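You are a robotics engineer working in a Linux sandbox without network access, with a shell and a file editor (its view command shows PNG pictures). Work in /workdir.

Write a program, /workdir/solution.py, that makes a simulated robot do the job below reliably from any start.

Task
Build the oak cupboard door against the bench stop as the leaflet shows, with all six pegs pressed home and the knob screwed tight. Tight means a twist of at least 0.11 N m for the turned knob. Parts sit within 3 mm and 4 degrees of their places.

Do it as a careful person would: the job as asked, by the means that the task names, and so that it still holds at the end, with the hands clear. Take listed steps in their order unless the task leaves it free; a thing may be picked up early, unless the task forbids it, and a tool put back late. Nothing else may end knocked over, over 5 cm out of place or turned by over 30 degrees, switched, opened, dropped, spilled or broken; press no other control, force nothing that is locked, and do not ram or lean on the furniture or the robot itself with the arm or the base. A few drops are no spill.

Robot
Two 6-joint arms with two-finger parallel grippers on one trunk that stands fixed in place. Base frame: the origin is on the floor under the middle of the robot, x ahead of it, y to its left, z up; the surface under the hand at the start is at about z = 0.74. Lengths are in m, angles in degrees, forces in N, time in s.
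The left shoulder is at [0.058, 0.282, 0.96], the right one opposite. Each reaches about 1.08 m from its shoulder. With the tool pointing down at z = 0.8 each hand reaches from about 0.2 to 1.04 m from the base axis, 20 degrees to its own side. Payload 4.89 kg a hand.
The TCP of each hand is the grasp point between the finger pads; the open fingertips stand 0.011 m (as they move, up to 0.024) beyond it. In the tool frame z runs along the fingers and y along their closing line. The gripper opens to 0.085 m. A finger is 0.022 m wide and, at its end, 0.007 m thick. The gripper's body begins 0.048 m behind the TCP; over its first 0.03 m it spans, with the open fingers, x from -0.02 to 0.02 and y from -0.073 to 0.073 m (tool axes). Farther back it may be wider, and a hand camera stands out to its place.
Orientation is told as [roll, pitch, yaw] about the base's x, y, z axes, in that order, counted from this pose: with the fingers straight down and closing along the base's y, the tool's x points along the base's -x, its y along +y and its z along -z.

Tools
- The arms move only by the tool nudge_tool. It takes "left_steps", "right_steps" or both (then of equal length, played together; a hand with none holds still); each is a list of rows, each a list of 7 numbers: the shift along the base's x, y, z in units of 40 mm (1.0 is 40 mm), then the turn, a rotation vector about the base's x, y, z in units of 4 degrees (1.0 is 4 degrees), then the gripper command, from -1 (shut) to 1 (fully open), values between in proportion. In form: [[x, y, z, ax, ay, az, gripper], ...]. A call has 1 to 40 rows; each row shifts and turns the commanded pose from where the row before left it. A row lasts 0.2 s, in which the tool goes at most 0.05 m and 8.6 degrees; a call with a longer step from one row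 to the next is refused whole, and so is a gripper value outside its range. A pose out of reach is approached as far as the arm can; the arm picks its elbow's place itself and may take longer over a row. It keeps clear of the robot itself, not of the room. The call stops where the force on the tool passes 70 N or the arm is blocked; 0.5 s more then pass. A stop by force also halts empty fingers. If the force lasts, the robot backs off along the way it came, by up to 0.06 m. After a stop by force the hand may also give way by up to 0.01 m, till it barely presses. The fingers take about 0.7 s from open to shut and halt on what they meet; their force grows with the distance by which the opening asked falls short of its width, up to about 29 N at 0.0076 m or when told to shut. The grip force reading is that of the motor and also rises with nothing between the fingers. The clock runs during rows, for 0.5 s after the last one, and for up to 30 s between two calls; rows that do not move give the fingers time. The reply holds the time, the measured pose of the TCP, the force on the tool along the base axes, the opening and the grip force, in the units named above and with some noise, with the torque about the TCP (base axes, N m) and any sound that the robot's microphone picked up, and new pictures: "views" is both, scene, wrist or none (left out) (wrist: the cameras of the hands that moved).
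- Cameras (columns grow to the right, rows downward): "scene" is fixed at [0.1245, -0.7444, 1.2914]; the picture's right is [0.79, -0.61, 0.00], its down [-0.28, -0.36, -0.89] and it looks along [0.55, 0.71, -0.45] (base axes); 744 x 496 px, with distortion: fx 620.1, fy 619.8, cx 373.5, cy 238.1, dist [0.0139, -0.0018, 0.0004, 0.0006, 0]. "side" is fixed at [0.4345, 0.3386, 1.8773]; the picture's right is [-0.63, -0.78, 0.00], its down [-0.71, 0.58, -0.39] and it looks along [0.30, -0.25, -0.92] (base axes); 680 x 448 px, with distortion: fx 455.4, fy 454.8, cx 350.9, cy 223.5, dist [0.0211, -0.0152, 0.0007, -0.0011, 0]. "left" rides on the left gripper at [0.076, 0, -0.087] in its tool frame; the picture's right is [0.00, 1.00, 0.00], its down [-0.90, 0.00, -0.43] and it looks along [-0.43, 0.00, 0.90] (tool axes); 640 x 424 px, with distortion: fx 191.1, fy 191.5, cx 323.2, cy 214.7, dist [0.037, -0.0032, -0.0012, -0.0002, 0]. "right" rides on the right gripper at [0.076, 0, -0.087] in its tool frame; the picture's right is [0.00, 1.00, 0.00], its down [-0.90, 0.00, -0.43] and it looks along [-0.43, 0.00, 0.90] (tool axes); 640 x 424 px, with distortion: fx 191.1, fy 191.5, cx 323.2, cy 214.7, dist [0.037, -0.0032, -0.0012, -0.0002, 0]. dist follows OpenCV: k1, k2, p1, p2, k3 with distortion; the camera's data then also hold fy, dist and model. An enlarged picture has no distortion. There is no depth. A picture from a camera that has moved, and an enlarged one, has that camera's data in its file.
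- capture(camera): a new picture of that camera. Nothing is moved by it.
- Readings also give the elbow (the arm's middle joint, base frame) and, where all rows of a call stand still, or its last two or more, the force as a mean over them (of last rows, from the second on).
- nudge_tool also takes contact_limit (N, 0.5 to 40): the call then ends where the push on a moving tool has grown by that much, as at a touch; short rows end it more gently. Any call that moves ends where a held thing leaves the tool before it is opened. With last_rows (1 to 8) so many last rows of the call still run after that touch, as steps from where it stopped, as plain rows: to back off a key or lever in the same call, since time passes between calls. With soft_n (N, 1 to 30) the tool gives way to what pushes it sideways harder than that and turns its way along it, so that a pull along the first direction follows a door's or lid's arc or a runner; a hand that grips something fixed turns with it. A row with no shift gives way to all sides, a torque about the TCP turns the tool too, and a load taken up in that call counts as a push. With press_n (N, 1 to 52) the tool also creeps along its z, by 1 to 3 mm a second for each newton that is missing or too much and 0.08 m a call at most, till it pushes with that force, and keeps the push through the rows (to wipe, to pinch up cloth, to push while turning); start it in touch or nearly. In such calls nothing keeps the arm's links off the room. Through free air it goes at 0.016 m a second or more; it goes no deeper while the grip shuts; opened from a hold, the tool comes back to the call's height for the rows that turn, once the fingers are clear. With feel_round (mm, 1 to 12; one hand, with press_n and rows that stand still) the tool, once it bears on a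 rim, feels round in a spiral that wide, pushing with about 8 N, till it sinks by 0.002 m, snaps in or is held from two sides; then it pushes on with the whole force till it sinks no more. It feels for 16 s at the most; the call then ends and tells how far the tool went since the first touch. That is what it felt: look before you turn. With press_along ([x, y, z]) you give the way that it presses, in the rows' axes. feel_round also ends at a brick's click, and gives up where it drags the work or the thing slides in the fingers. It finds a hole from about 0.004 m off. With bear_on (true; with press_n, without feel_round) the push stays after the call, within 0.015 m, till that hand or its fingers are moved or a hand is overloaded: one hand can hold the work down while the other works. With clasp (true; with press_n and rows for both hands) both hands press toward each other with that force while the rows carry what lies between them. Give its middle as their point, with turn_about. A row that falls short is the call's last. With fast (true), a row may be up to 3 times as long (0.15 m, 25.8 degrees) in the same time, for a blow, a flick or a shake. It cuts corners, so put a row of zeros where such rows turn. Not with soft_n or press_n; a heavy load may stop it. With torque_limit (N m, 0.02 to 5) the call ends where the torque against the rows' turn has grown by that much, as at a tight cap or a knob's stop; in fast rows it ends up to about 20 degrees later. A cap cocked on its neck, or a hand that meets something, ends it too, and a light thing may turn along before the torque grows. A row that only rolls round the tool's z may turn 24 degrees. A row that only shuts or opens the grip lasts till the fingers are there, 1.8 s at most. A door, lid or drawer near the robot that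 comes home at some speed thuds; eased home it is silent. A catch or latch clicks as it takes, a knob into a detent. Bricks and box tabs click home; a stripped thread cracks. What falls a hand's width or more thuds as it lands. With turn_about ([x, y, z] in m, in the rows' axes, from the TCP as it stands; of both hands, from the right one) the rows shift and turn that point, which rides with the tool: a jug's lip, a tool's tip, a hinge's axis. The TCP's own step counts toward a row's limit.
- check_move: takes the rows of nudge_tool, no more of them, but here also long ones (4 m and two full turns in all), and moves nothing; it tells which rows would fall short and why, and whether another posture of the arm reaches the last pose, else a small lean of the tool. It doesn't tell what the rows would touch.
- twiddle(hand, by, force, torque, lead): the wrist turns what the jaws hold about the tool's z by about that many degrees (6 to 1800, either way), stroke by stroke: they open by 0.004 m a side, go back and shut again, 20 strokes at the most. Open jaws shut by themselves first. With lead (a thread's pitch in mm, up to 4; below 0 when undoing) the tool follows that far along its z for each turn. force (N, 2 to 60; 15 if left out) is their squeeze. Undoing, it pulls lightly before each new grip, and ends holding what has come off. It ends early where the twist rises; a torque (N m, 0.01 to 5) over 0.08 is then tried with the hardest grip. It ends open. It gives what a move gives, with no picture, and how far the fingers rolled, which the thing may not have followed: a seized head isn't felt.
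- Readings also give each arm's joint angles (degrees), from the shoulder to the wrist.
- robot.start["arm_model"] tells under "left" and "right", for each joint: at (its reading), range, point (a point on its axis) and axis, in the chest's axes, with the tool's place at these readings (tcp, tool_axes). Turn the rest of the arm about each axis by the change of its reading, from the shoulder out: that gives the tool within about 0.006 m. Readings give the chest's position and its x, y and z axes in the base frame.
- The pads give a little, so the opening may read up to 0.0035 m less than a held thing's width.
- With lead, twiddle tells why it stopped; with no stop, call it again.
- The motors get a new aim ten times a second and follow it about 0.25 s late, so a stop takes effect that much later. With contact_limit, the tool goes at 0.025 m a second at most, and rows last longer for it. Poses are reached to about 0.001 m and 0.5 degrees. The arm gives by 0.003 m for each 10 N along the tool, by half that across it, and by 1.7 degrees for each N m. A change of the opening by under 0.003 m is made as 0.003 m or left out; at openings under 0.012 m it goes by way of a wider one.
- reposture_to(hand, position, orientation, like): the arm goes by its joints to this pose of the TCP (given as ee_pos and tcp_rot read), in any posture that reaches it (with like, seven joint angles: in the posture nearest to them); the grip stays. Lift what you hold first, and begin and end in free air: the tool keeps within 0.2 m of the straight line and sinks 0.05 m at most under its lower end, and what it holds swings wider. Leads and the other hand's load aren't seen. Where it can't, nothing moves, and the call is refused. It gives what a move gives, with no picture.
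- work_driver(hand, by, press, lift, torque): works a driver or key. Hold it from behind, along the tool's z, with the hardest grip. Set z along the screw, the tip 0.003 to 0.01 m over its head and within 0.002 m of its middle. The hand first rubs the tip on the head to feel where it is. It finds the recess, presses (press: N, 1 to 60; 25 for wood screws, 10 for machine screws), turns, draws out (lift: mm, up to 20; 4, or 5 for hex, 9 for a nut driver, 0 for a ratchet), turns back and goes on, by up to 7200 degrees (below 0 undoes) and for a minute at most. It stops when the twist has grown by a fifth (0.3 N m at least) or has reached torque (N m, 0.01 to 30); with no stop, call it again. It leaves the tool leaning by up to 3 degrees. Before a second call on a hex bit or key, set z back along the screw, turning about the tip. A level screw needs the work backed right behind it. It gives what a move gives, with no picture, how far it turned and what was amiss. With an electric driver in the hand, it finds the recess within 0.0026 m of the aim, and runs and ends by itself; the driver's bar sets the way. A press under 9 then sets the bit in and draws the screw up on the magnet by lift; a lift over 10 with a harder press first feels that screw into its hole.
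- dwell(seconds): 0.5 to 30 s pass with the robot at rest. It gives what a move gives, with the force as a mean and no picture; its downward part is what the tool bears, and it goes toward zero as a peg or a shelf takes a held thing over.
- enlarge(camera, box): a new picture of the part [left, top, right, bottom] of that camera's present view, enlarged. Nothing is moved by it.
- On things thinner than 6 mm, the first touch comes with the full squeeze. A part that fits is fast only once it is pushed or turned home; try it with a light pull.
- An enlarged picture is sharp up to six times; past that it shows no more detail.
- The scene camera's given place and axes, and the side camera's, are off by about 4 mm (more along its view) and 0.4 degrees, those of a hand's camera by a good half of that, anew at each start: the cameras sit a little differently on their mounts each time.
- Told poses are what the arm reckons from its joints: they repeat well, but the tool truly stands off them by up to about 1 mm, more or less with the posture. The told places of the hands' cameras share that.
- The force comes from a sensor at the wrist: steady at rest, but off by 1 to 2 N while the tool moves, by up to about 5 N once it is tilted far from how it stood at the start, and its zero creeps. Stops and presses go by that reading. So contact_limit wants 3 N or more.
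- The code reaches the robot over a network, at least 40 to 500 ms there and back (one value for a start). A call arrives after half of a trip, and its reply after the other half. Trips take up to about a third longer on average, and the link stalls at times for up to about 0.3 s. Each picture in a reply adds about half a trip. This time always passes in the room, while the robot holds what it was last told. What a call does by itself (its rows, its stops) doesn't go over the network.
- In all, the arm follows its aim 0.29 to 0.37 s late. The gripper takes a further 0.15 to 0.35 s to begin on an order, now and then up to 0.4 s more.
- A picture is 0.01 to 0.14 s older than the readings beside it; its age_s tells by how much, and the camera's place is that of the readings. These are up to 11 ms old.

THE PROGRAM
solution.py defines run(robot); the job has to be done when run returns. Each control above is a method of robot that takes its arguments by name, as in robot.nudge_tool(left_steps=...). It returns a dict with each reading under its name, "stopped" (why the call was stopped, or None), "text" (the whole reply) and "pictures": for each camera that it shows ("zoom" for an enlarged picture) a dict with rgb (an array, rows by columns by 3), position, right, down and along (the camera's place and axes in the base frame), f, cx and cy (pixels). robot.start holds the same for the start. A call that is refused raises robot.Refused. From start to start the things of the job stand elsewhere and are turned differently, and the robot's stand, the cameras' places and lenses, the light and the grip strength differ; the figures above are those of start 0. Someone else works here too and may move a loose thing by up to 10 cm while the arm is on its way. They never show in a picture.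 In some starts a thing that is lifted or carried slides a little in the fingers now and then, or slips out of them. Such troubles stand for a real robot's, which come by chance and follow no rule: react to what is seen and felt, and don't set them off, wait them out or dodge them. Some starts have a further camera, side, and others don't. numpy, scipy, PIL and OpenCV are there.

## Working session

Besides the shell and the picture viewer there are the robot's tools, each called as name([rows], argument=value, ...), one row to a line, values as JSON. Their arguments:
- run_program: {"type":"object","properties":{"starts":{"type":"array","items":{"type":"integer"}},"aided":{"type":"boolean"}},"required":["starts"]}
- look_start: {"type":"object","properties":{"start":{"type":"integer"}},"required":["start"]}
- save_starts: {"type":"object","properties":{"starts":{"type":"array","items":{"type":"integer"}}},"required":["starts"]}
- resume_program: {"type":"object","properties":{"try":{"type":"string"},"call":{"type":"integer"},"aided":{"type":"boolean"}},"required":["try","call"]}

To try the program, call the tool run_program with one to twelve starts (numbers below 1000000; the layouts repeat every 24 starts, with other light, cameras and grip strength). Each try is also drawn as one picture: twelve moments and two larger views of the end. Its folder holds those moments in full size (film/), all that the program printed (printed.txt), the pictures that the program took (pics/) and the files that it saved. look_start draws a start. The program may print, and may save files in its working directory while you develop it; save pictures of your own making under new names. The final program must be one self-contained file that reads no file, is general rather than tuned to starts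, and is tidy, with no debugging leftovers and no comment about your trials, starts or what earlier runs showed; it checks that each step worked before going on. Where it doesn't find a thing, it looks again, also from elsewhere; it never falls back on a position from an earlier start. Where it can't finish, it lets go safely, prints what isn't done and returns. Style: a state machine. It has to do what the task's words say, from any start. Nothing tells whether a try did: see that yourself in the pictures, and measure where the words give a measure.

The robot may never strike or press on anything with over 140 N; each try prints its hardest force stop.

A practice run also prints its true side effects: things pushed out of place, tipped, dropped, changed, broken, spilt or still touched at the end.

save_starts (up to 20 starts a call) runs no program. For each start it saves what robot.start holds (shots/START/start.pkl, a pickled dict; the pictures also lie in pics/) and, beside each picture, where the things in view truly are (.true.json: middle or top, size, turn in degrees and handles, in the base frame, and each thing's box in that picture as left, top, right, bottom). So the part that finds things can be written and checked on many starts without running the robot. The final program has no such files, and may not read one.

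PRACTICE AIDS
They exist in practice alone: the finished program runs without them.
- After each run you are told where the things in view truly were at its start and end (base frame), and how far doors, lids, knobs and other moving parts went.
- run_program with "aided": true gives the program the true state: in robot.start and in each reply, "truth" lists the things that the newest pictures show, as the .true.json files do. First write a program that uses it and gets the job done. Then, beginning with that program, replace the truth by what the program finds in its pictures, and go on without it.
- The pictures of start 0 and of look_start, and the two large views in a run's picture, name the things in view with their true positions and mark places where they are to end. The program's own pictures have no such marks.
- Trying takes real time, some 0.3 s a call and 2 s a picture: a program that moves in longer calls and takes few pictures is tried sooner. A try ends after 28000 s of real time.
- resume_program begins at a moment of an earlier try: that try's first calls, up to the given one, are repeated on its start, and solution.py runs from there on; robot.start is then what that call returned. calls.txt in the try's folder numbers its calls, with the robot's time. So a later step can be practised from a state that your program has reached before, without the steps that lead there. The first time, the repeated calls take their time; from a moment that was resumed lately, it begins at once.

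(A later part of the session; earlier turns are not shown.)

View /workdir/runs/003_start0/z0.png

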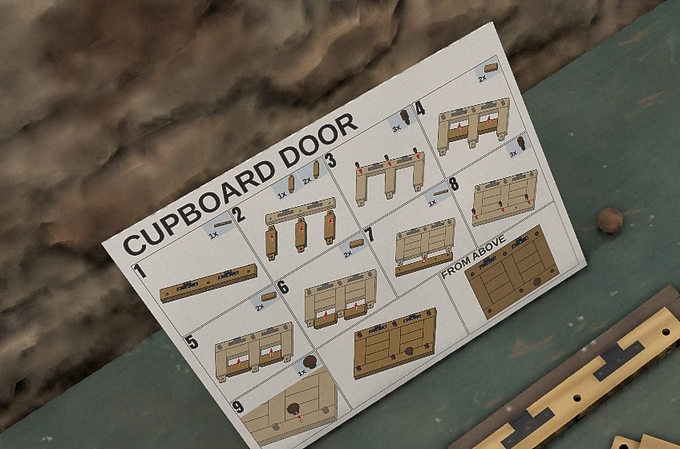

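View /workdir/runs/003_start0/z1.png

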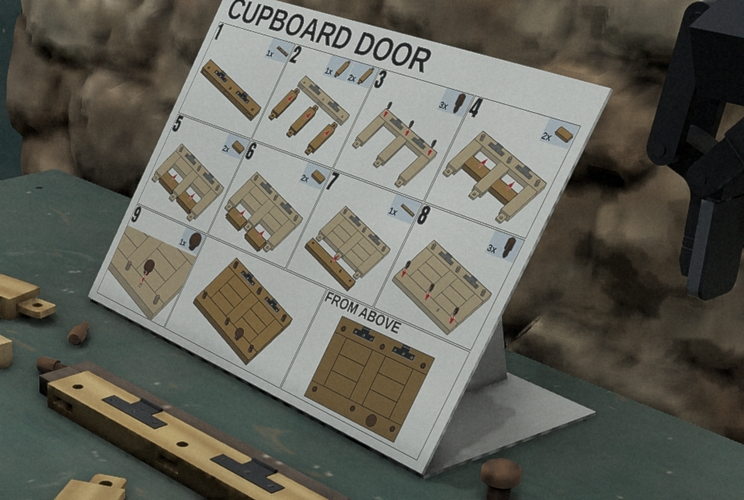

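View /workdir/runs/003_start0/z6.png

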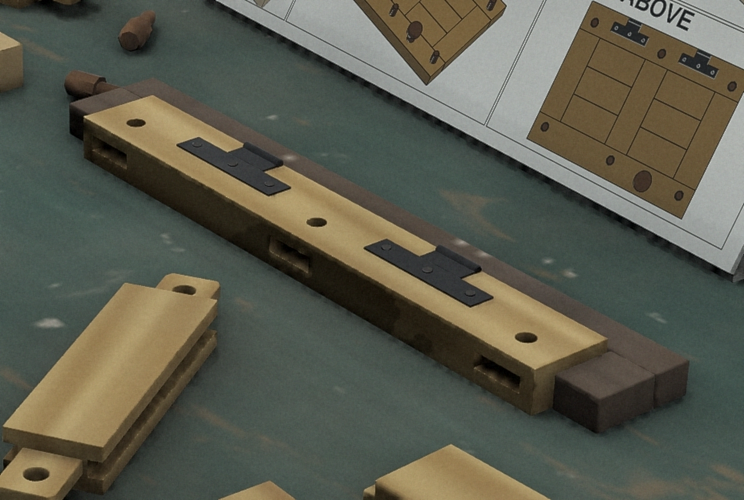

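View /workdir/runs/003_start0/film.png

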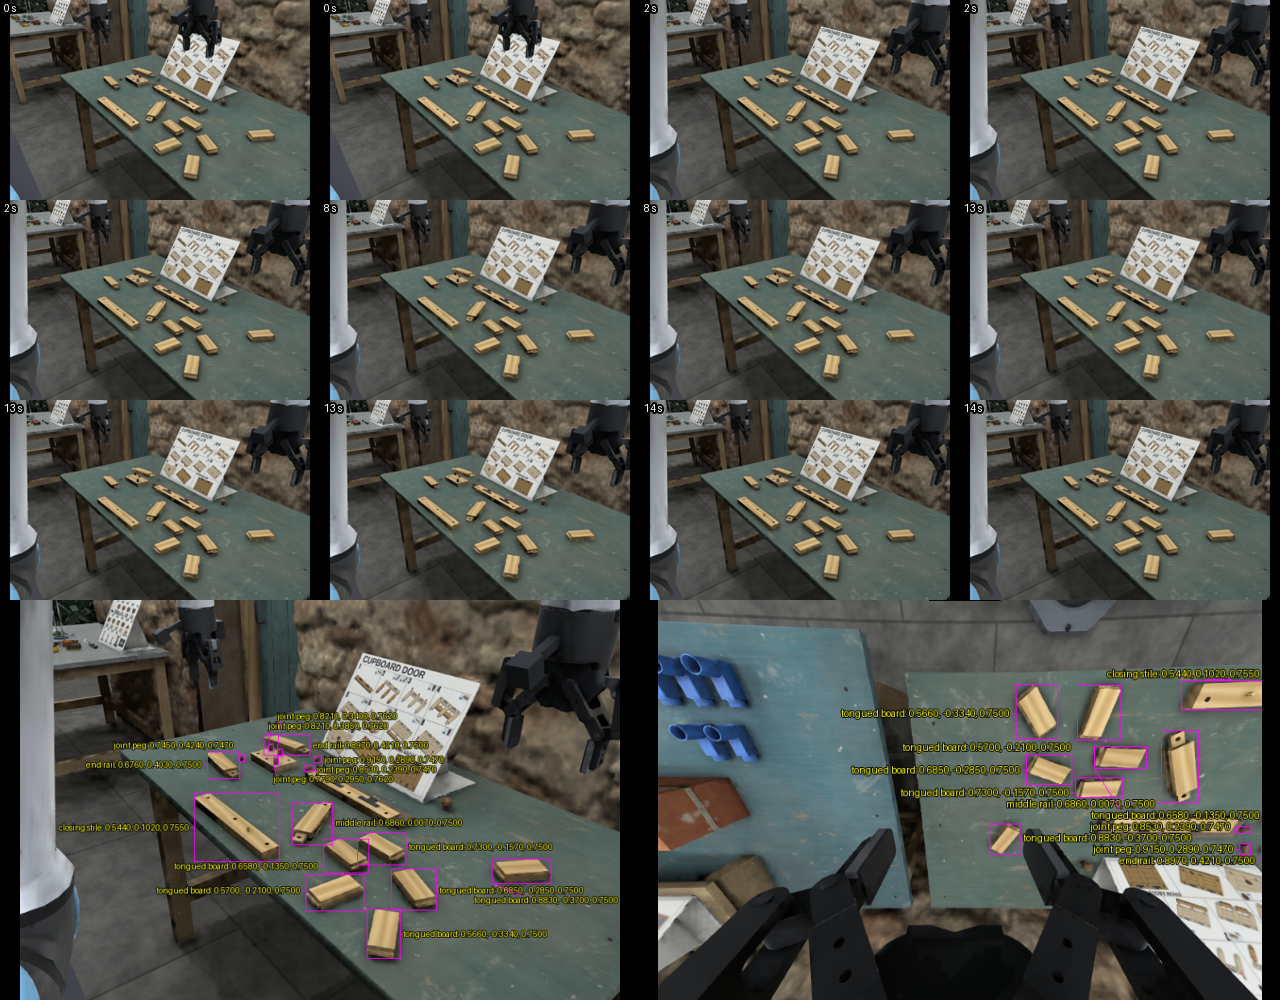

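View /workdir/runs/003_start0/z7.png

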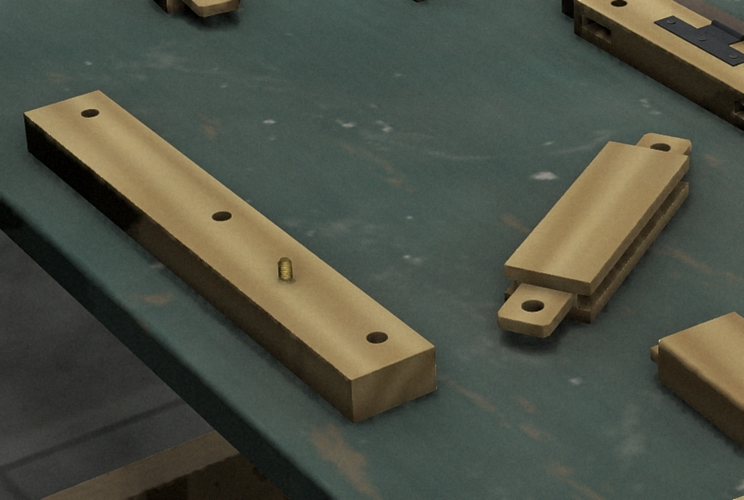

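View /workdir/runs/003_start0/z8.png

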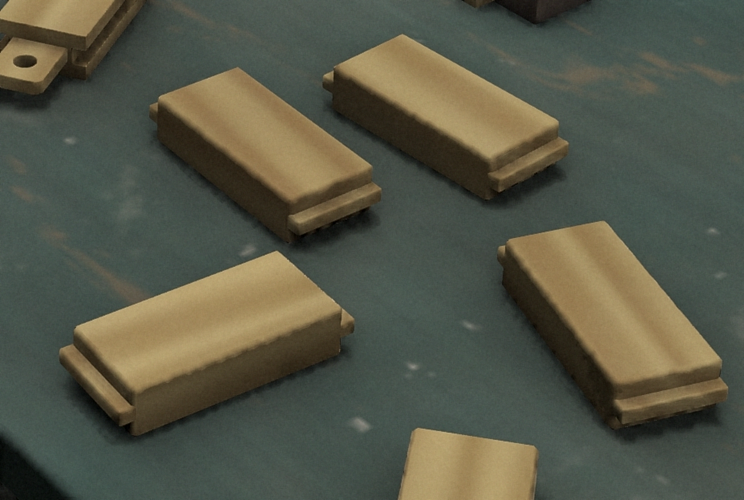

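View /workdir/runs/003_start0/z9.png

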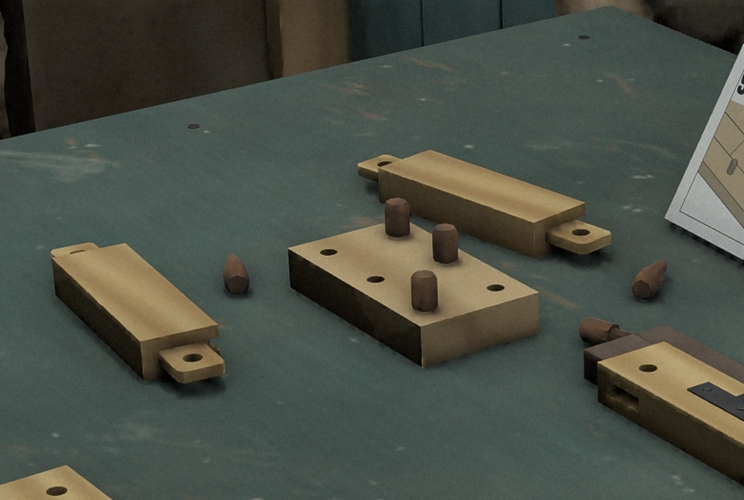

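View /workdir/runs/003_start0/z11.png

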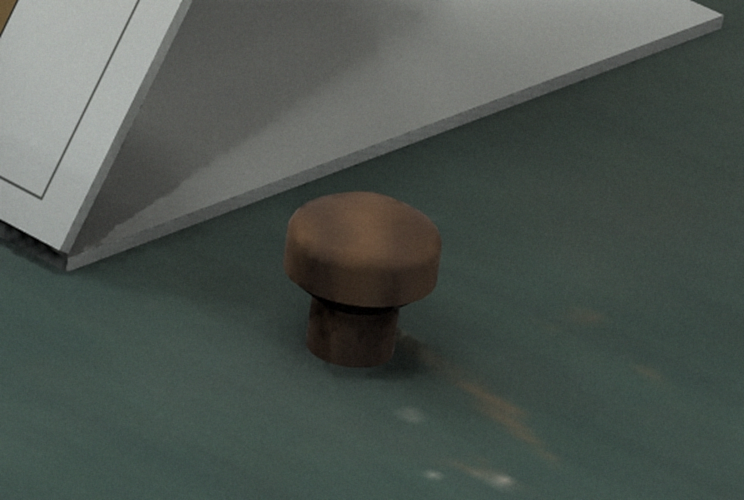

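```bash
cd /workdir; cat > ov.py <<'EOF'
import pickle, json, numpy as np
from PIL import Image, ImageDraw
for s in range(24):
    d=pickle.load(open(f'shots/{s}/start.pkl','rb'))
    print('start',s,list(d['pictures'].keys()),d['left_ee_pos'],d['left_tcp_rot'],d['right_ee_pos'],d['right_tcp_rot'],d['chest position'],d['chest axes'][0])
    print('    scene',d['pictures']['scene']['position'],d['pictures']['scene']['f'],d['pictures']['scene']['rgb'].shape, 'side',(d['pictures']['side']['position'],d['pictures']['side']['f'],d['pictures']['side']['rgb'].shape) if 'side' in d['pictures'] else None,'hand',d['pictures']['left']['f'],d['pictures']['left']['rgb'].shape)
for k in range(4):
    im=Image.new('RGB',(744*2,496*3))
    for i in range(6):
        s=k*6+i
        d=pickle.load(open(f'shots/{s}/start.pkl','rb'))
        a=Image.fromarray(d['pictures']['scene']['rgb']).resize((744,496))
        ImageDraw.Draw(a).text((5,5),str(s),fill=(255,255,0))
        im.paste(a,((i%2)*744,(i//2)*496))
    im.save(f'/tmp/ov{k}.jpg',quality=90)
EOF
python3 ov.py
```

```text
start 0 ['scene', 'right', 'left', 'side'] [0.5897, 0.2788, 1.0195] [0.0, 0.0, 0.1] [0.6444, -0.2467, 1.0858] [0.0, 0.0, 0.0] [-0.0001, -0.0, 0.96] [1.0, -0.0002, 0.0]
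    scene [ 0.1245 -0.7444  1.2914] 620.1 (496, 744, 3) side (array([0.4345, 0.3386, 1.8773]), 455.4, (448, 680, 3)) hand 191.1 (424, 640, 3)
start 1 ['scene', 'right', 'left', 'side'] [0.5642, 0.2794, 1.0028] [0.0, 0.0, -0.1] [0.6794, -0.246, 1.0145] [0.0, 0.0, 0.0] [0.0002, -0.0, 0.96] [1.0, -0.0002, 0.0]
    scene [0.0745 1.1055 1.1178] 681.9 (496, 744, 3) side (array([ 0.9728, -0.0642,  2.2189]), 612.1, (448, 680, 3)) hand 191.1 (424, 640, 3)
start 2 ['scene', 'right', 'left', 'side'] [0.5786, 0.3373, 1.0705] [0.1, 0.1, 0.0] [0.5519, -0.2173, 1.0504] [0.0, 0.0, 0.0] [-0.0, 0.0001, 0.9598] [1.0, -0.0002, 0.0]
    scene [-0.068   0.7488  1.2445] 588.4 (496, 744, 3) side (array([0.3401, 0.1406, 1.9058]), 385.6, (448, 680, 3)) hand 191.1 (424, 640, 3)
start 3 ['scene', 'right', 'left', 'side'] [0.5755, 0.2256, 1.0607] [0.0, 0.0, 0.0] [0.6587, -0.3326, 0.9974] [0.0, -0.1, -0.1] [0.0002, -0.0001, 0.9602] [1.0, -0.0002, 0.0]
    scene [ 0.3574 -1.0086  1.135 ] 622.1 (496, 744, 3) side (array([0.5105, 0.2644, 1.8582]), 372.1, (448, 680, 3)) hand 191.1 (424, 640, 3)
start 4 ['scene', 'right', 'left', 'side'] [0.602, 0.3212, 1.0141] [0.0, 0.0, 0.0] [0.6438, -0.1926, 1.0397] [0.0, 0.0, 0.0] [-0.0, -0.0001, 0.9598] [1.0, -0.0002, 0.0]
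    scene [0.3187 0.9969 1.1149] 643.4 (496, 744, 3) side (array([0.8792, 0.2929, 1.9384]), 486.0, (448, 680, 3)) hand 191.1 (424, 640, 3)
start 5 ['scene', 'right', 'left', 'side'] [0.6151, 0.4095, 1.0508] [-0.1, 0.0, 0.0] [0.5291, -0.1854, 1.0467] [0.0, 0.0, 0.0] [-0.0001, -0.0001, 0.96] [1.0, -0.0002, 0.0]
    scene [0.0525 1.2886 1.1871] 681.9 (496, 744, 3) side (array([0.6314, 0.0678, 1.9602]), 442.1, (448, 680, 3)) hand 191.1 (424, 640, 3)
start 6 ['scene', 'right', 'left', 'side'] [0.6045, 0.3919, 1.0365] [0.0, 0.0, 0.0] [0.5393, -0.1519, 1.0586] [0.1, 0.0, -0.1] [0.0001, 0.0, 0.9599] [1.0, -0.0002, 0.0]
    scene [0.0724 0.9357 1.2406] 634.0 (496, 744, 3) side (array([ 0.3588, -0.0739,  1.9178]), 571.9, (448, 680, 3)) hand 191.1 (424, 640, 3)
start 7 ['scene', 'right', 'left', 'side'] [0.591, 0.395, 1.0668] [0.0, 0.0, -0.1] [0.551, -0.1006, 1.0694] [0.0, 0.0, -0.1] [-0.0, -0.0001, 0.9601] [1.0, -0.0002, 0.0]
    scene [0.0711 0.7733 1.3048] 596.1 (496, 744, 3) side (array([0.8833, 0.2238, 1.8302]), 424.1, (448, 680, 3)) hand 191.1 (424, 640, 3)
start 8 ['scene', 'right', 'left', 'side'] [0.7029, 0.3525, 1.0446] [0.0, 0.0, 0.0] [0.5672, -0.1825, 1.0017] [0.0, 0.1, 0.0] [0.0, -0.0001, 0.9599] [1.0, -0.0002, 0.0]
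    scene [0.1671 0.9152 1.1344] 633.0 (496, 744, 3) side (array([ 0.4996, -0.2092,  1.8957]), 462.5, (448, 680, 3)) hand 191.1 (424, 640, 3)
start 9 ['scene', 'right', 'left', 'side'] [0.5485, 0.2423, 1.0605] [0.0, 0.1, 0.0] [0.5367, -0.1619, 1.0475] [0.0, 0.0, 0.0] [-0.0001, 0.0001, 0.9601] [1.0, -0.0002, 0.0]
    scene [-0.1542  1.0882  1.125 ] 681.9 (496, 744, 3) side (array([0.919 , 0.0497, 1.9865]), 546.0, (448, 680, 3)) hand 191.1 (424, 640, 3)
start 10 ['scene', 'right', 'left', 'side'] [0.6465, 0.4696, 1.0528] [0.0, -0.1, 0.0] [0.5541, -0.0857, 1.0431] [0.1, 0.0, 0.0] [0.0, -0.0001, 0.9599] [1.0, -0.0002, 0.0]
    scene [-0.0113 -1.0059  1.3929] 681.9 (496, 744, 3) side (array([0.2414, 0.2581, 1.8133]), 525.6, (448, 680, 3)) hand 191.1 (424, 640, 3)
start 11 ['scene', 'right', 'left', 'side'] [0.5378, 0.1576, 1.0369] [-0.1, -0.1, 0.0] [0.6645, -0.32, 1.0641] [0.0, 0.0, 0.0] [-0.0, 0.0001, 0.9601] [1.0, -0.0002, 0.0]
    scene [ 0.2706 -0.9255  1.2214] 589.0 (496, 744, 3) side (array([0.3539, 0.0799, 1.9021]), 520.4, (448, 680, 3)) hand 191.1 (424, 640, 3)
start 12 ['scene', 'right', 'left', 'side'] [0.5399, 0.2493, 1.0817] [0.0, 0.0, 0.0] [0.5437, -0.136, 1.0108] [0.0, 0.0, 0.0] [-0.0001, 0.0, 0.9601] [1.0, -0.0002, 0.0]
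    scene [0.342  1.294  1.1329] 681.9 (496, 744, 3) side (array([ 0.4055, -0.2272,  1.8966]), 576.8, (448, 680, 3)) hand 191.1 (424, 640, 3)
start 13 ['scene', 'right', 'left', 'side'] [0.5376, 0.1581, 1.015] [0.0, 0.0, 0.0] [0.5348, -0.349, 1.0446] [0.0, 0.0, 0.0] [0.0, 0.0, 0.96] [1.0, 0.0, 0.0]
    scene [ 0.1884 -0.9178  1.1516] 656.2 (496, 744, 3) side (array([ 0.4294, -0.3205,  1.8442]), 450.5, (448, 680, 3)) hand 191.1 (424, 640, 3)
start 14 ['scene', 'right', 'left', 'side'] [0.6345, 0.2154, 1.0893] [0.0, 0.0, 0.0] [0.6396, -0.2978, 0.9889] [0.0, 0.0, 0.0] [-0.0001, -0.0, 0.96] [1.0, -0.0002, 0.0]
    scene [ 0.4102 -0.9797  1.0803] 647.0 (496, 744, 3) side (array([ 0.5439, -0.1592,  1.8831]), 474.6, (448, 680, 3)) hand 191.1 (424, 640, 3)
start 15 ['scene', 'right', 'left', 'side'] [0.5008, 0.3481, 0.9951] [0.0, 0.0, 0.0] [0.5426, -0.1404, 1.0214] [0.0, 0.0, 0.0] [-0.0001, 0.0, 0.9599] [1.0, -0.0002, 0.0]
    scene [0.1373 0.9087 1.146 ] 681.9 (496, 744, 3) side (array([0.5081, 0.4727, 1.8209]), 378.6, (448, 680, 3)) hand 191.1 (424, 640, 3)
start 16 ['scene', 'right', 'left', 'side'] [0.6722, 0.3067, 1.006] [-0.1, 0.0, 0.0] [0.5803, -0.1868, 1.0094] [0.0, 0.0, 0.0] [-0.0001, -0.0, 0.9601] [1.0, -0.0002, 0.0]
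    scene [0.1429 0.8934 1.0969] 641.6 (496, 744, 3) side (array([0.8863, 0.3807, 1.8539]), 441.8, (448, 680, 3)) hand 191.1 (424, 640, 3)
start 17 ['scene', 'right', 'left', 'side'] [0.5547, 0.4347, 1.0899] [0.1, 0.0, 0.0] [0.5548, -0.0791, 1.0338] [0.0, 0.0, 0.0] [-0.0001, 0.0003, 0.9599] [1.0, -0.0002, 0.0]
    scene [ 0.0398 -0.5649  1.0716] 573.2 (496, 744, 3) side (array([ 0.5003, -0.0076,  1.8593]), 502.2, (448, 680, 3)) hand 191.1 (424, 640, 3)
start 18 ['scene', 'right', 'left', 'side'] [0.6122, 0.3774, 1.024] [0.0, 0.0, 0.0] [0.6427, -0.1623, 1.0627] [-0.1, -0.1, 0.1] [-0.0, -0.0001, 0.9601] [1.0, -0.0002, 0.0]
    scene [-0.1281  1.0631  1.1635] 681.9 (496, 744, 3) side (array([0.4605, 0.1409, 1.8663]), 533.1, (448, 680, 3)) hand 191.1 (424, 640, 3)
start 19 ['scene', 'right', 'left', 'side'] [0.5472, 0.1221, 1.0531] [0.0, -0.1, 0.0] [0.6253, -0.4933, 1.0723] [0.0, -0.1, 0.0] [-0.0, 0.0001, 0.96] [1.0, -0.0002, 0.0]
    scene [ 0.1567 -0.9211  1.1721] 649.6 (496, 744, 3) side (array([ 0.5944, -0.1739,  1.8941]), 521.6, (448, 680, 3)) hand 191.1 (424, 640, 3)
start 20 ['scene', 'right', 'left', 'side'] [0.5976, 0.272, 1.0256] [0.0, -0.1, -0.1] [0.6073, -0.1978, 1.0736] [0.0, 0.0, 0.0] [-0.0001, 0.0001, 0.96] [1.0, -0.0002, 0.0]
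    scene [0.5303 0.9032 1.0988] 604.3 (496, 744, 3) side (array([0.9146, 0.2089, 1.8106]), 478.4, (448, 680, 3)) hand 191.1 (424, 640, 3)
start 21 ['scene', 'right', 'left', 'side'] [0.5096, 0.235, 1.078] [0.0, 0.0, 0.2] [0.6302, -0.3195, 0.9821] [0.0, 0.0, 0.0] [0.0, -0.0001, 0.9601] [1.0, -0.0002, 0.0]
    scene [-0.0192  0.742   1.2295] 681.9 (496, 744, 3) side (array([0.4628, 0.2489, 1.9214]), 407.4, (448, 680, 3)) hand 191.1 (424, 640, 3)
start 22 ['scene', 'right', 'left', 'side'] [0.5429, 0.1403, 1.011] [0.0, 0.0, 0.0] [0.6727, -0.4358, 1.014] [0.0, 0.0, 0.0] [0.0002, -0.0001, 0.96] [1.0, 0.0, 0.0]
    scene [0.2966 0.9108 1.1359] 681.9 (496, 744, 3) side (array([ 0.3061, -0.2568,  1.904 ]), 470.1, (448, 680, 3)) hand 191.1 (424, 640, 3)
start 23 ['scene', 'right', 'left', 'side'] [0.6944, 0.3574, 0.9868] [0.0, 0.0, -0.1] [0.7064, -0.2674, 1.0073] [0.0, 0.0, 0.0] [-0.0001, 0.0001, 0.9602] [1.0, -0.0002, 0.0]
    scene [ 0.1216 -0.7059  1.2819] 594.5 (496, 744, 3) side (array([0.2692, 0.2584, 2.2335]), 612.1, (448, 680, 3)) hand 191.1 (424, 640, 3)
```

View /tmp/ov0.jpg

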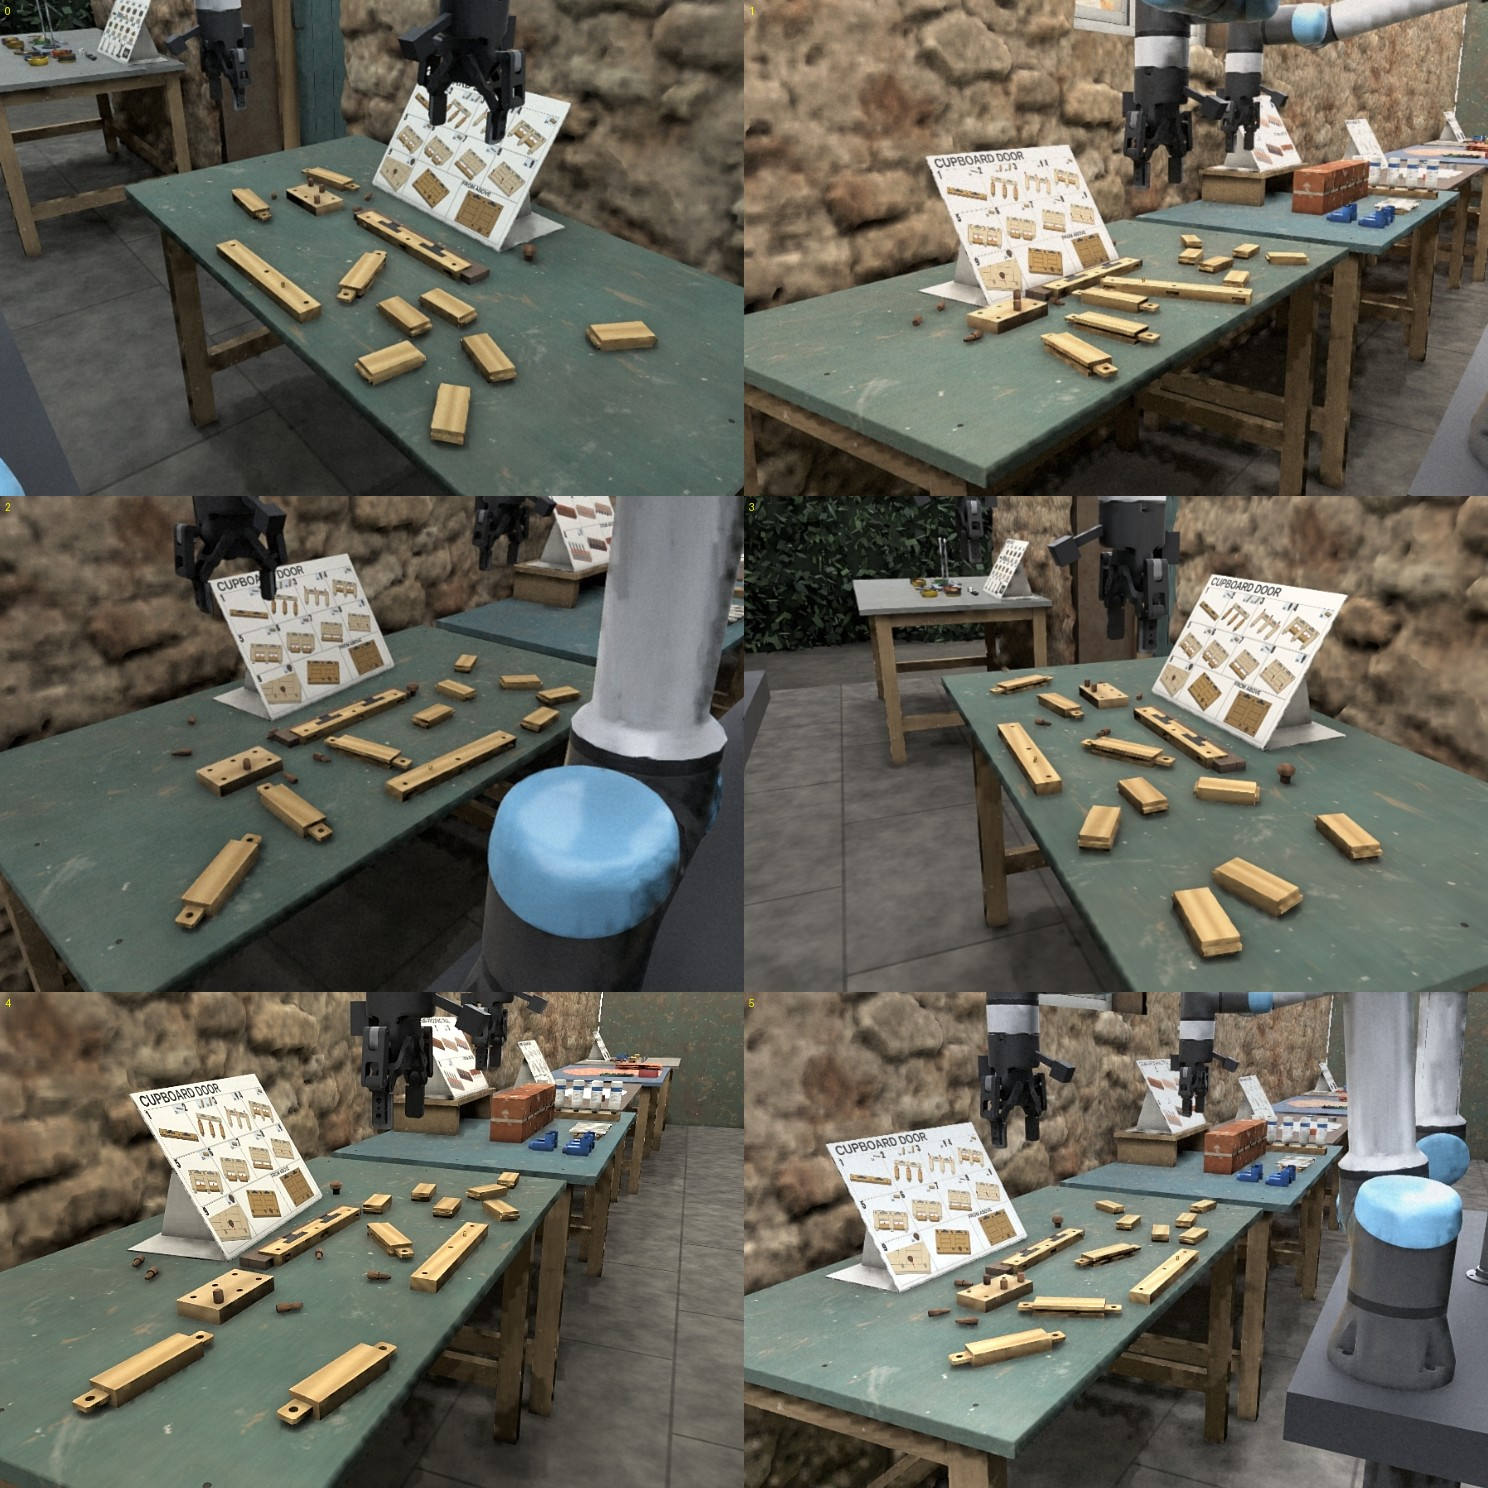

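View /tmp/ov1.jpg

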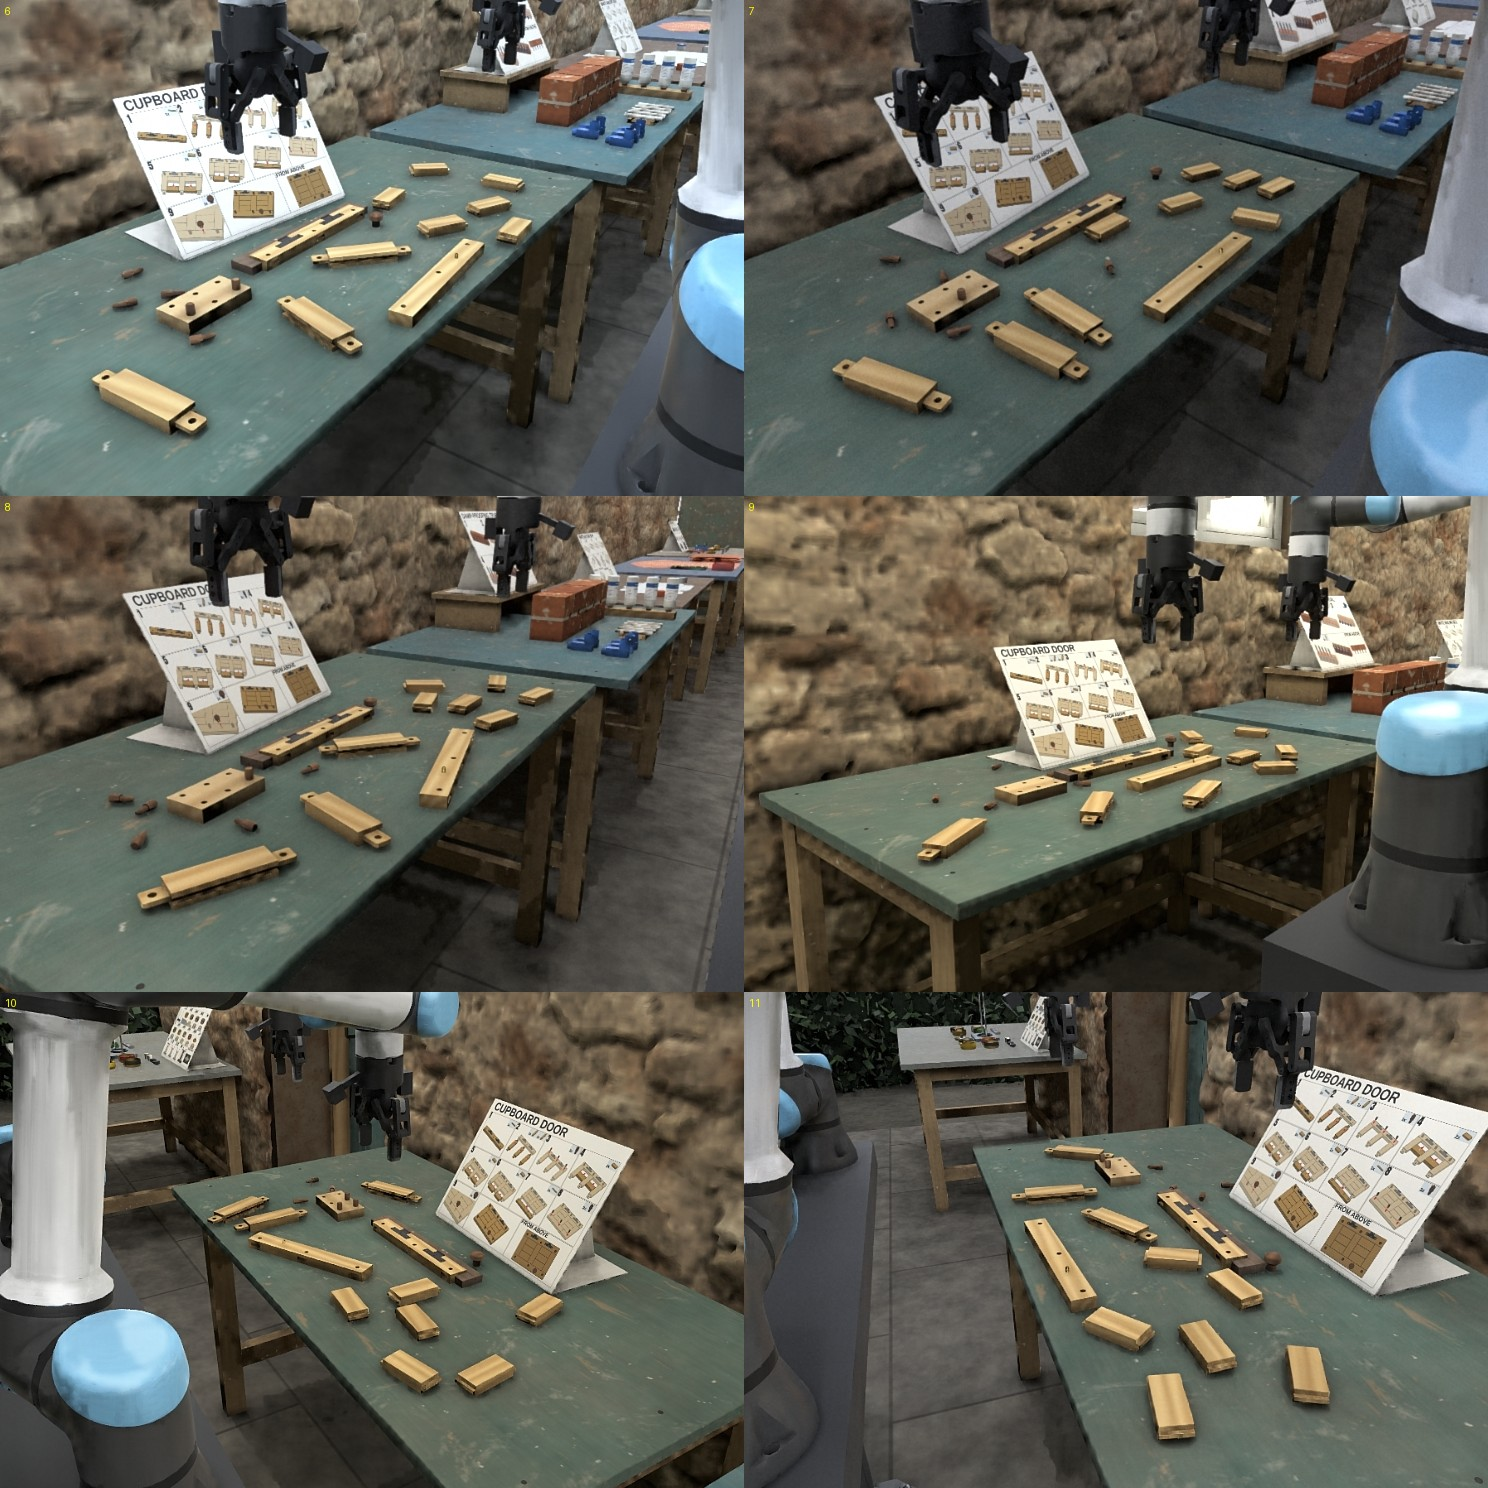

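```bash
cd /workdir; cat > tr.py <<'EOF'
import json,glob
def truth(s):
    out={}
    for f in glob.glob(f'shots/{s}/pics/*.true.json'):
        for t in json.load(open(f))['things']:
            out[(t['name'],tuple(t.get('centre',t.get('top',[]))))]=t
    return sorted(out.values(),key=lambda t:t['name'])
if __name__=='__main__':
    from collections import Counter
    names=Counter()
    for s in range(24):
        T=truth(s)
        print(s,dict(Counter(t['name'] for t in T)), 'standing',sum(1 for t in T if t['name']=='joint peg' and t['tilt']<10))
        for t in T:
            if t['name'] not in('tongued board','joint peg','end rail','middle rail'): print('     ',{k:v for k,v in t.items() if k!='box'})
            names[(t['name'],tuple(t['size']),t['tilt'])]+=1
    print(names)
EOF
python3 tr.py
```

```text
0 {'closing stile': 1, 'end rail': 2, 'joint peg': 6, 'middle rail': 1, 'tongued board': 6} standing 3
      {'name': 'closing stile', 'centre': [0.544, 0.102, 0.755], 'size': [0.29, 0.04, 0.03], 'yaw': 91.0, 'tilt': 0, 'foot_top_z': [0.74, 0.77]}
1 {'closing stile': 1, 'end rail': 2, 'joint peg': 6, 'middle rail': 1, 'tongued board': 6} standing 2
      {'name': 'closing stile', 'centre': [0.695, -0.008, 0.755], 'size': [0.29, 0.04, 0.03], 'yaw': -163.0, 'tilt': 0, 'foot_top_z': [0.74, 0.77]}
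2 {'closing stile': 1, 'end rail': 2, 'joint peg': 6, 'middle rail': 1, 'tongued board': 6} standing 1
      {'name': 'closing stile', 'centre': [0.454, 0.017, 0.755], 'size': [0.29, 0.04, 0.03], 'yaw': -95.0, 'tilt': 0, 'foot_top_z': [0.74, 0.77]}
3 {'closing stile': 1, 'end rail': 2, 'joint peg': 6, 'middle rail': 1, 'tongued board': 6} standing 2
      {'name': 'closing stile', 'centre': [0.597, -0.047, 0.755], 'size': [0.29, 0.04, 0.03], 'yaw': 88.0, 'tilt': 0, 'foot_top_z': [0.74, 0.77]}
4 {'closing stile': 1, 'end rail': 2, 'joint peg': 6, 'middle rail': 1, 'tongued board': 6} standing 1
      {'name': 'closing stile', 'centre': [0.62, 0.046, 0.755], 'size': [0.29, 0.04, 0.03], 'yaw': 91.0, 'tilt': 0, 'foot_top_z': [0.74, 0.77]}
5 {'closing stile': 1, 'end rail': 2, 'joint peg': 6, 'middle rail': 1, 'tongued board': 6} standing 3
      {'name': 'closing stile', 'centre': [0.482, 0.089, 0.755], 'size': [0.29, 0.04, 0.03], 'yaw': 91.0, 'tilt': 0, 'foot_top_z': [0.74, 0.77]}
6 {'closing stile': 1, 'end rail': 2, 'joint peg': 6, 'middle rail': 1, 'tongued board': 6} standing 2
      {'name': 'closing stile', 'centre': [0.496, 0.115, 0.755], 'size': [0.29, 0.04, 0.03], 'yaw': 95.0, 'tilt': 0, 'foot_top_z': [0.74, 0.77]}
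7 {'closing stile': 1, 'end rail': 2, 'joint peg': 6, 'middle rail': 1, 'tongued board': 6} standing 1
      {'name': 'closing stile', 'centre': [0.492, 0.023, 0.755], 'size': [0.29, 0.04, 0.03], 'yaw': 92.0, 'tilt': 0, 'foot_top_z': [0.74, 0.77]}
8 {'closing stile': 1, 'end rail': 2, 'joint peg': 6, 'middle rail': 1, 'tongued board': 6} standing 1
      {'name': 'closing stile', 'centre': [0.565, 0.061, 0.755], 'size': [0.29, 0.04, 0.03], 'yaw': -74.0, 'tilt': 0, 'foot_top_z': [0.74, 0.77]}
9 {'closing stile': 1, 'end rail': 2, 'joint peg': 6, 'middle rail': 1, 'tongued board': 6} standing 0
      {'name': 'closing stile', 'centre': [0.741, -0.024, 0.755], 'size': [0.29, 0.04, 0.03], 'yaw': 93.0, 'tilt': 0, 'foot_top_z': [0.74, 0.77]}
10 {'closing stile': 1, 'end rail': 2, 'joint peg': 6, 'middle rail': 1, 'tongued board': 6} standing 3
      {'name': 'closing stile', 'centre': [0.52, 0.138, 0.755], 'size': [0.29, 0.04, 0.03], 'yaw': -63.0, 'tilt': 0, 'foot_top_z': [0.74, 0.77]}
11 {'closing stile': 1, 'end rail': 2, 'joint peg': 6, 'middle rail': 1, 'tongued board': 6} standing 2
      {'name': 'closing stile', 'centre': [0.454, -0.087, 0.755], 'size': [0.29, 0.04, 0.03], 'yaw': 92.0, 'tilt': 0, 'foot_top_z': [0.74, 0.77]}
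12 {'closing stile': 1, 'end rail': 2, 'joint peg': 6, 'middle rail': 1, 'tongued board': 6} standing 1
      {'name': 'closing stile', 'centre': [0.635, 0.09, 0.755], 'size': [0.29, 0.04, 0.03], 'yaw': 93.0, 'tilt': 0, 'foot_top_z': [0.74, 0.77]}
13 {'closing stile': 1, 'end rail': 2, 'joint peg': 6, 'middle rail': 1, 'tongued board': 6} standing 2
      {'name': 'closing stile', 'centre': [0.647, -0.136, 0.755], 'size': [0.29, 0.04, 0.03], 'yaw': -172.0, 'tilt': 0, 'foot_top_z': [0.74, 0.77]}
14 {'closing stile': 1, 'end rail': 2, 'joint peg': 6, 'middle rail': 1, 'tongued board': 6} standing 0
      {'name': 'closing stile', 'centre': [0.661, -0.017, 0.755], 'size': [0.29, 0.04, 0.03], 'yaw': 103.0, 'tilt': 0, 'foot_top_z': [0.74, 0.77]}
15 {'closing stile': 1, 'end rail': 2, 'joint peg': 6, 'middle rail': 1, 'tongued board': 6} standing 1
      {'name': 'closing stile', 'centre': [0.656, 0.108, 0.755], 'size': [0.29, 0.04, 0.03], 'yaw': 137.0, 'tilt': 0, 'foot_top_z': [0.74, 0.77]}
16 {'closing stile': 1, 'end rail': 2, 'joint peg': 6, 'middle rail': 1, 'tongued board': 6} standing 1
      {'name': 'closing stile', 'centre': [0.614, -0.033, 0.755], 'size': [0.29, 0.04, 0.03], 'yaw': 64.0, 'tilt': 0, 'foot_top_z': [0.74, 0.77]}
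17 {'closing stile': 1, 'end rail': 2, 'joint peg': 6, 'middle rail': 1, 'tongued board': 6} standing 0
      {'name': 'closing stile', 'centre': [0.709, 0.089, 0.755], 'size': [0.29, 0.04, 0.03], 'yaw': 104.0, 'tilt': 0, 'foot_top_z': [0.74, 0.77]}
18 {'closing stile': 1, 'end rail': 2, 'joint peg': 6, 'middle rail': 1, 'tongued board': 6} standing 3
      {'name': 'closing stile', 'centre': [0.702, 0.143, 0.755], 'size': [0.29, 0.04, 0.03], 'yaw': -157.0, 'tilt': 0, 'foot_top_z': [0.74, 0.77]}
19 {'closing stile': 1, 'end rail': 2, 'joint peg': 6, 'middle rail': 1, 'tongued board': 6} standing 0
      {'name': 'closing stile', 'centre': [0.554, -0.11, 0.755], 'size': [0.29, 0.04, 0.03], 'yaw': 94.0, 'tilt': 0, 'foot_top_z': [0.74, 0.77]}
20 {'closing stile': 1, 'end rail': 2, 'joint peg': 6, 'middle rail': 1, 'tongued board': 6} standing 1
      {'name': 'closing stile', 'centre': [0.576, 0.005, 0.755], 'size': [0.29, 0.04, 0.03], 'yaw': 67.0, 'tilt': 0, 'foot_top_z': [0.74, 0.77]}
21 {'closing stile': 1, 'end rail': 2, 'joint peg': 6, 'middle rail': 1, 'tongued board': 6} standing 1
      {'name': 'closing stile', 'centre': [0.561, 0.007, 0.755], 'size': [0.29, 0.04, 0.03], 'yaw': 100.0, 'tilt': 0, 'foot_top_z': [0.74, 0.77]}
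22 {'closing stile': 1, 'end rail': 2, 'joint peg': 6, 'middle rail': 1, 'tongued board': 6} standing 2
      {'name': 'closing stile', 'centre': [0.445, -0.063, 0.755], 'size': [0.29, 0.04, 0.03], 'yaw': 86.0, 'tilt': 0, 'foot_top_z': [0.74, 0.77]}
23 {'closing stile': 1, 'end rail': 2, 'joint peg': 6, 'middle rail': 1, 'tongued board': 6} standing 2
      {'name': 'closing stile', 'centre': [0.623, 0.008, 0.755], 'size': [0.29, 0.04, 0.03], 'yaw': 91.0, 'tilt': 0, 'foot_top_z': [0.74, 0.77]}
Counter({('tongued board', (0.094, 0.04, 0.021), 0): 144, ('joint peg', (0.013, 0.013, 0.036), 90): 109, ('end rail', (0.04, 0.178, 0.021), 0): 48, ('joint peg', (0.013, 0.013, 0.036), 0): 35, ('closing stile', (0.29, 0.04, 0.03), 0): 24, ('middle rail', (0.04, 0.178, 0.021), 0): 24})
```

```bash
cd /workdir; cat > ortho.py <<'EOF'
import pickle, json, numpy as np, cv2
from tr import truth
def proj(p,P):
    d=P-p['position']
    x=d@p['right'];y=d@p['down'];z=d@p['along']
    z=np.where(z>1e-3,z,1e-3)
    x=x/z;y=y/z
    if 'dist' in p:
        k1,k2,p1,p2,k3=p['dist']; r2=x*x+y*y
        s=1+k1*r2+k2*r2*r2
        x,y=x*s+2*p1*x*y+p2*(r2+2*x*x),y*s+p1*(r2+2*y*y)+2*p2*x*y
    return np.stack([p['f']*x+p['cx'],p.get('fy',p['f'])*y+p['cy']],-1)
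def ortho(p,x0,x1,y0,y1,z,res):
    xs=np.arange(x1,x0,-res);ys=np.arange(y1,y0,-res)
    X,Y=np.meshgrid(xs,ys,indexing='ij')
    uv=proj(p,np.stack([X,Y,np.full_like(X,z)],-1)).astype(np.float32)
    return cv2.remap(p['rgb'],uv[...,0],uv[...,1],cv2.INTER_CUBIC)
if __name__=='__main__':
  for k in range(2):
    rows=[]
    for i in range(12):
        s=k*12+i
        d=pickle.load(open(f'shots/{s}/start.pkl','rb'))
        res=0.0025
        o=ortho(d['pictures']['side'],0.3,1.15,-0.7,0.7,0.76,res).copy()
        for t in truth(s):
            c=t['centre'];a=np.radians(t['yaw']);sx,sy=t['size'][:2]
            if t['name']=='joint peg':
                cv2.circle(o,(int((0.7-c[1])/res),int((1.15-c[0])/res)),6,(255,0,0) if t['tilt']>10 else (0,255,255),1);continue
            R=np.array([[np.cos(a),-np.sin(a)],[np.sin(a),np.cos(a)]])
            pts=np.array([[sx,sy],[sx,-sy],[-sx,-sy],[-sx,sy]])/2@R.T+c[:2]
            cv2.polylines(o,[np.stack([(0.7-pts[:,1])/res,(1.15-pts[:,0])/res],-1).astype(np.int32)],True,(255,0,255) if t['name']!='middle rail' else (0,255,0),1)
        cv2.putText(o,str(s),(5,20),0,0.7,(255,255,0),2)
        rows.append(o)
    im=np.vstack([np.hstack(rows[j*3:j*3+3]) for j in range(4)])
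    cv2.imwrite(f'/tmp/or{k}.jpg',im[...,::-1])
EOF
python3 ortho.py
```

```text
(no output)
```

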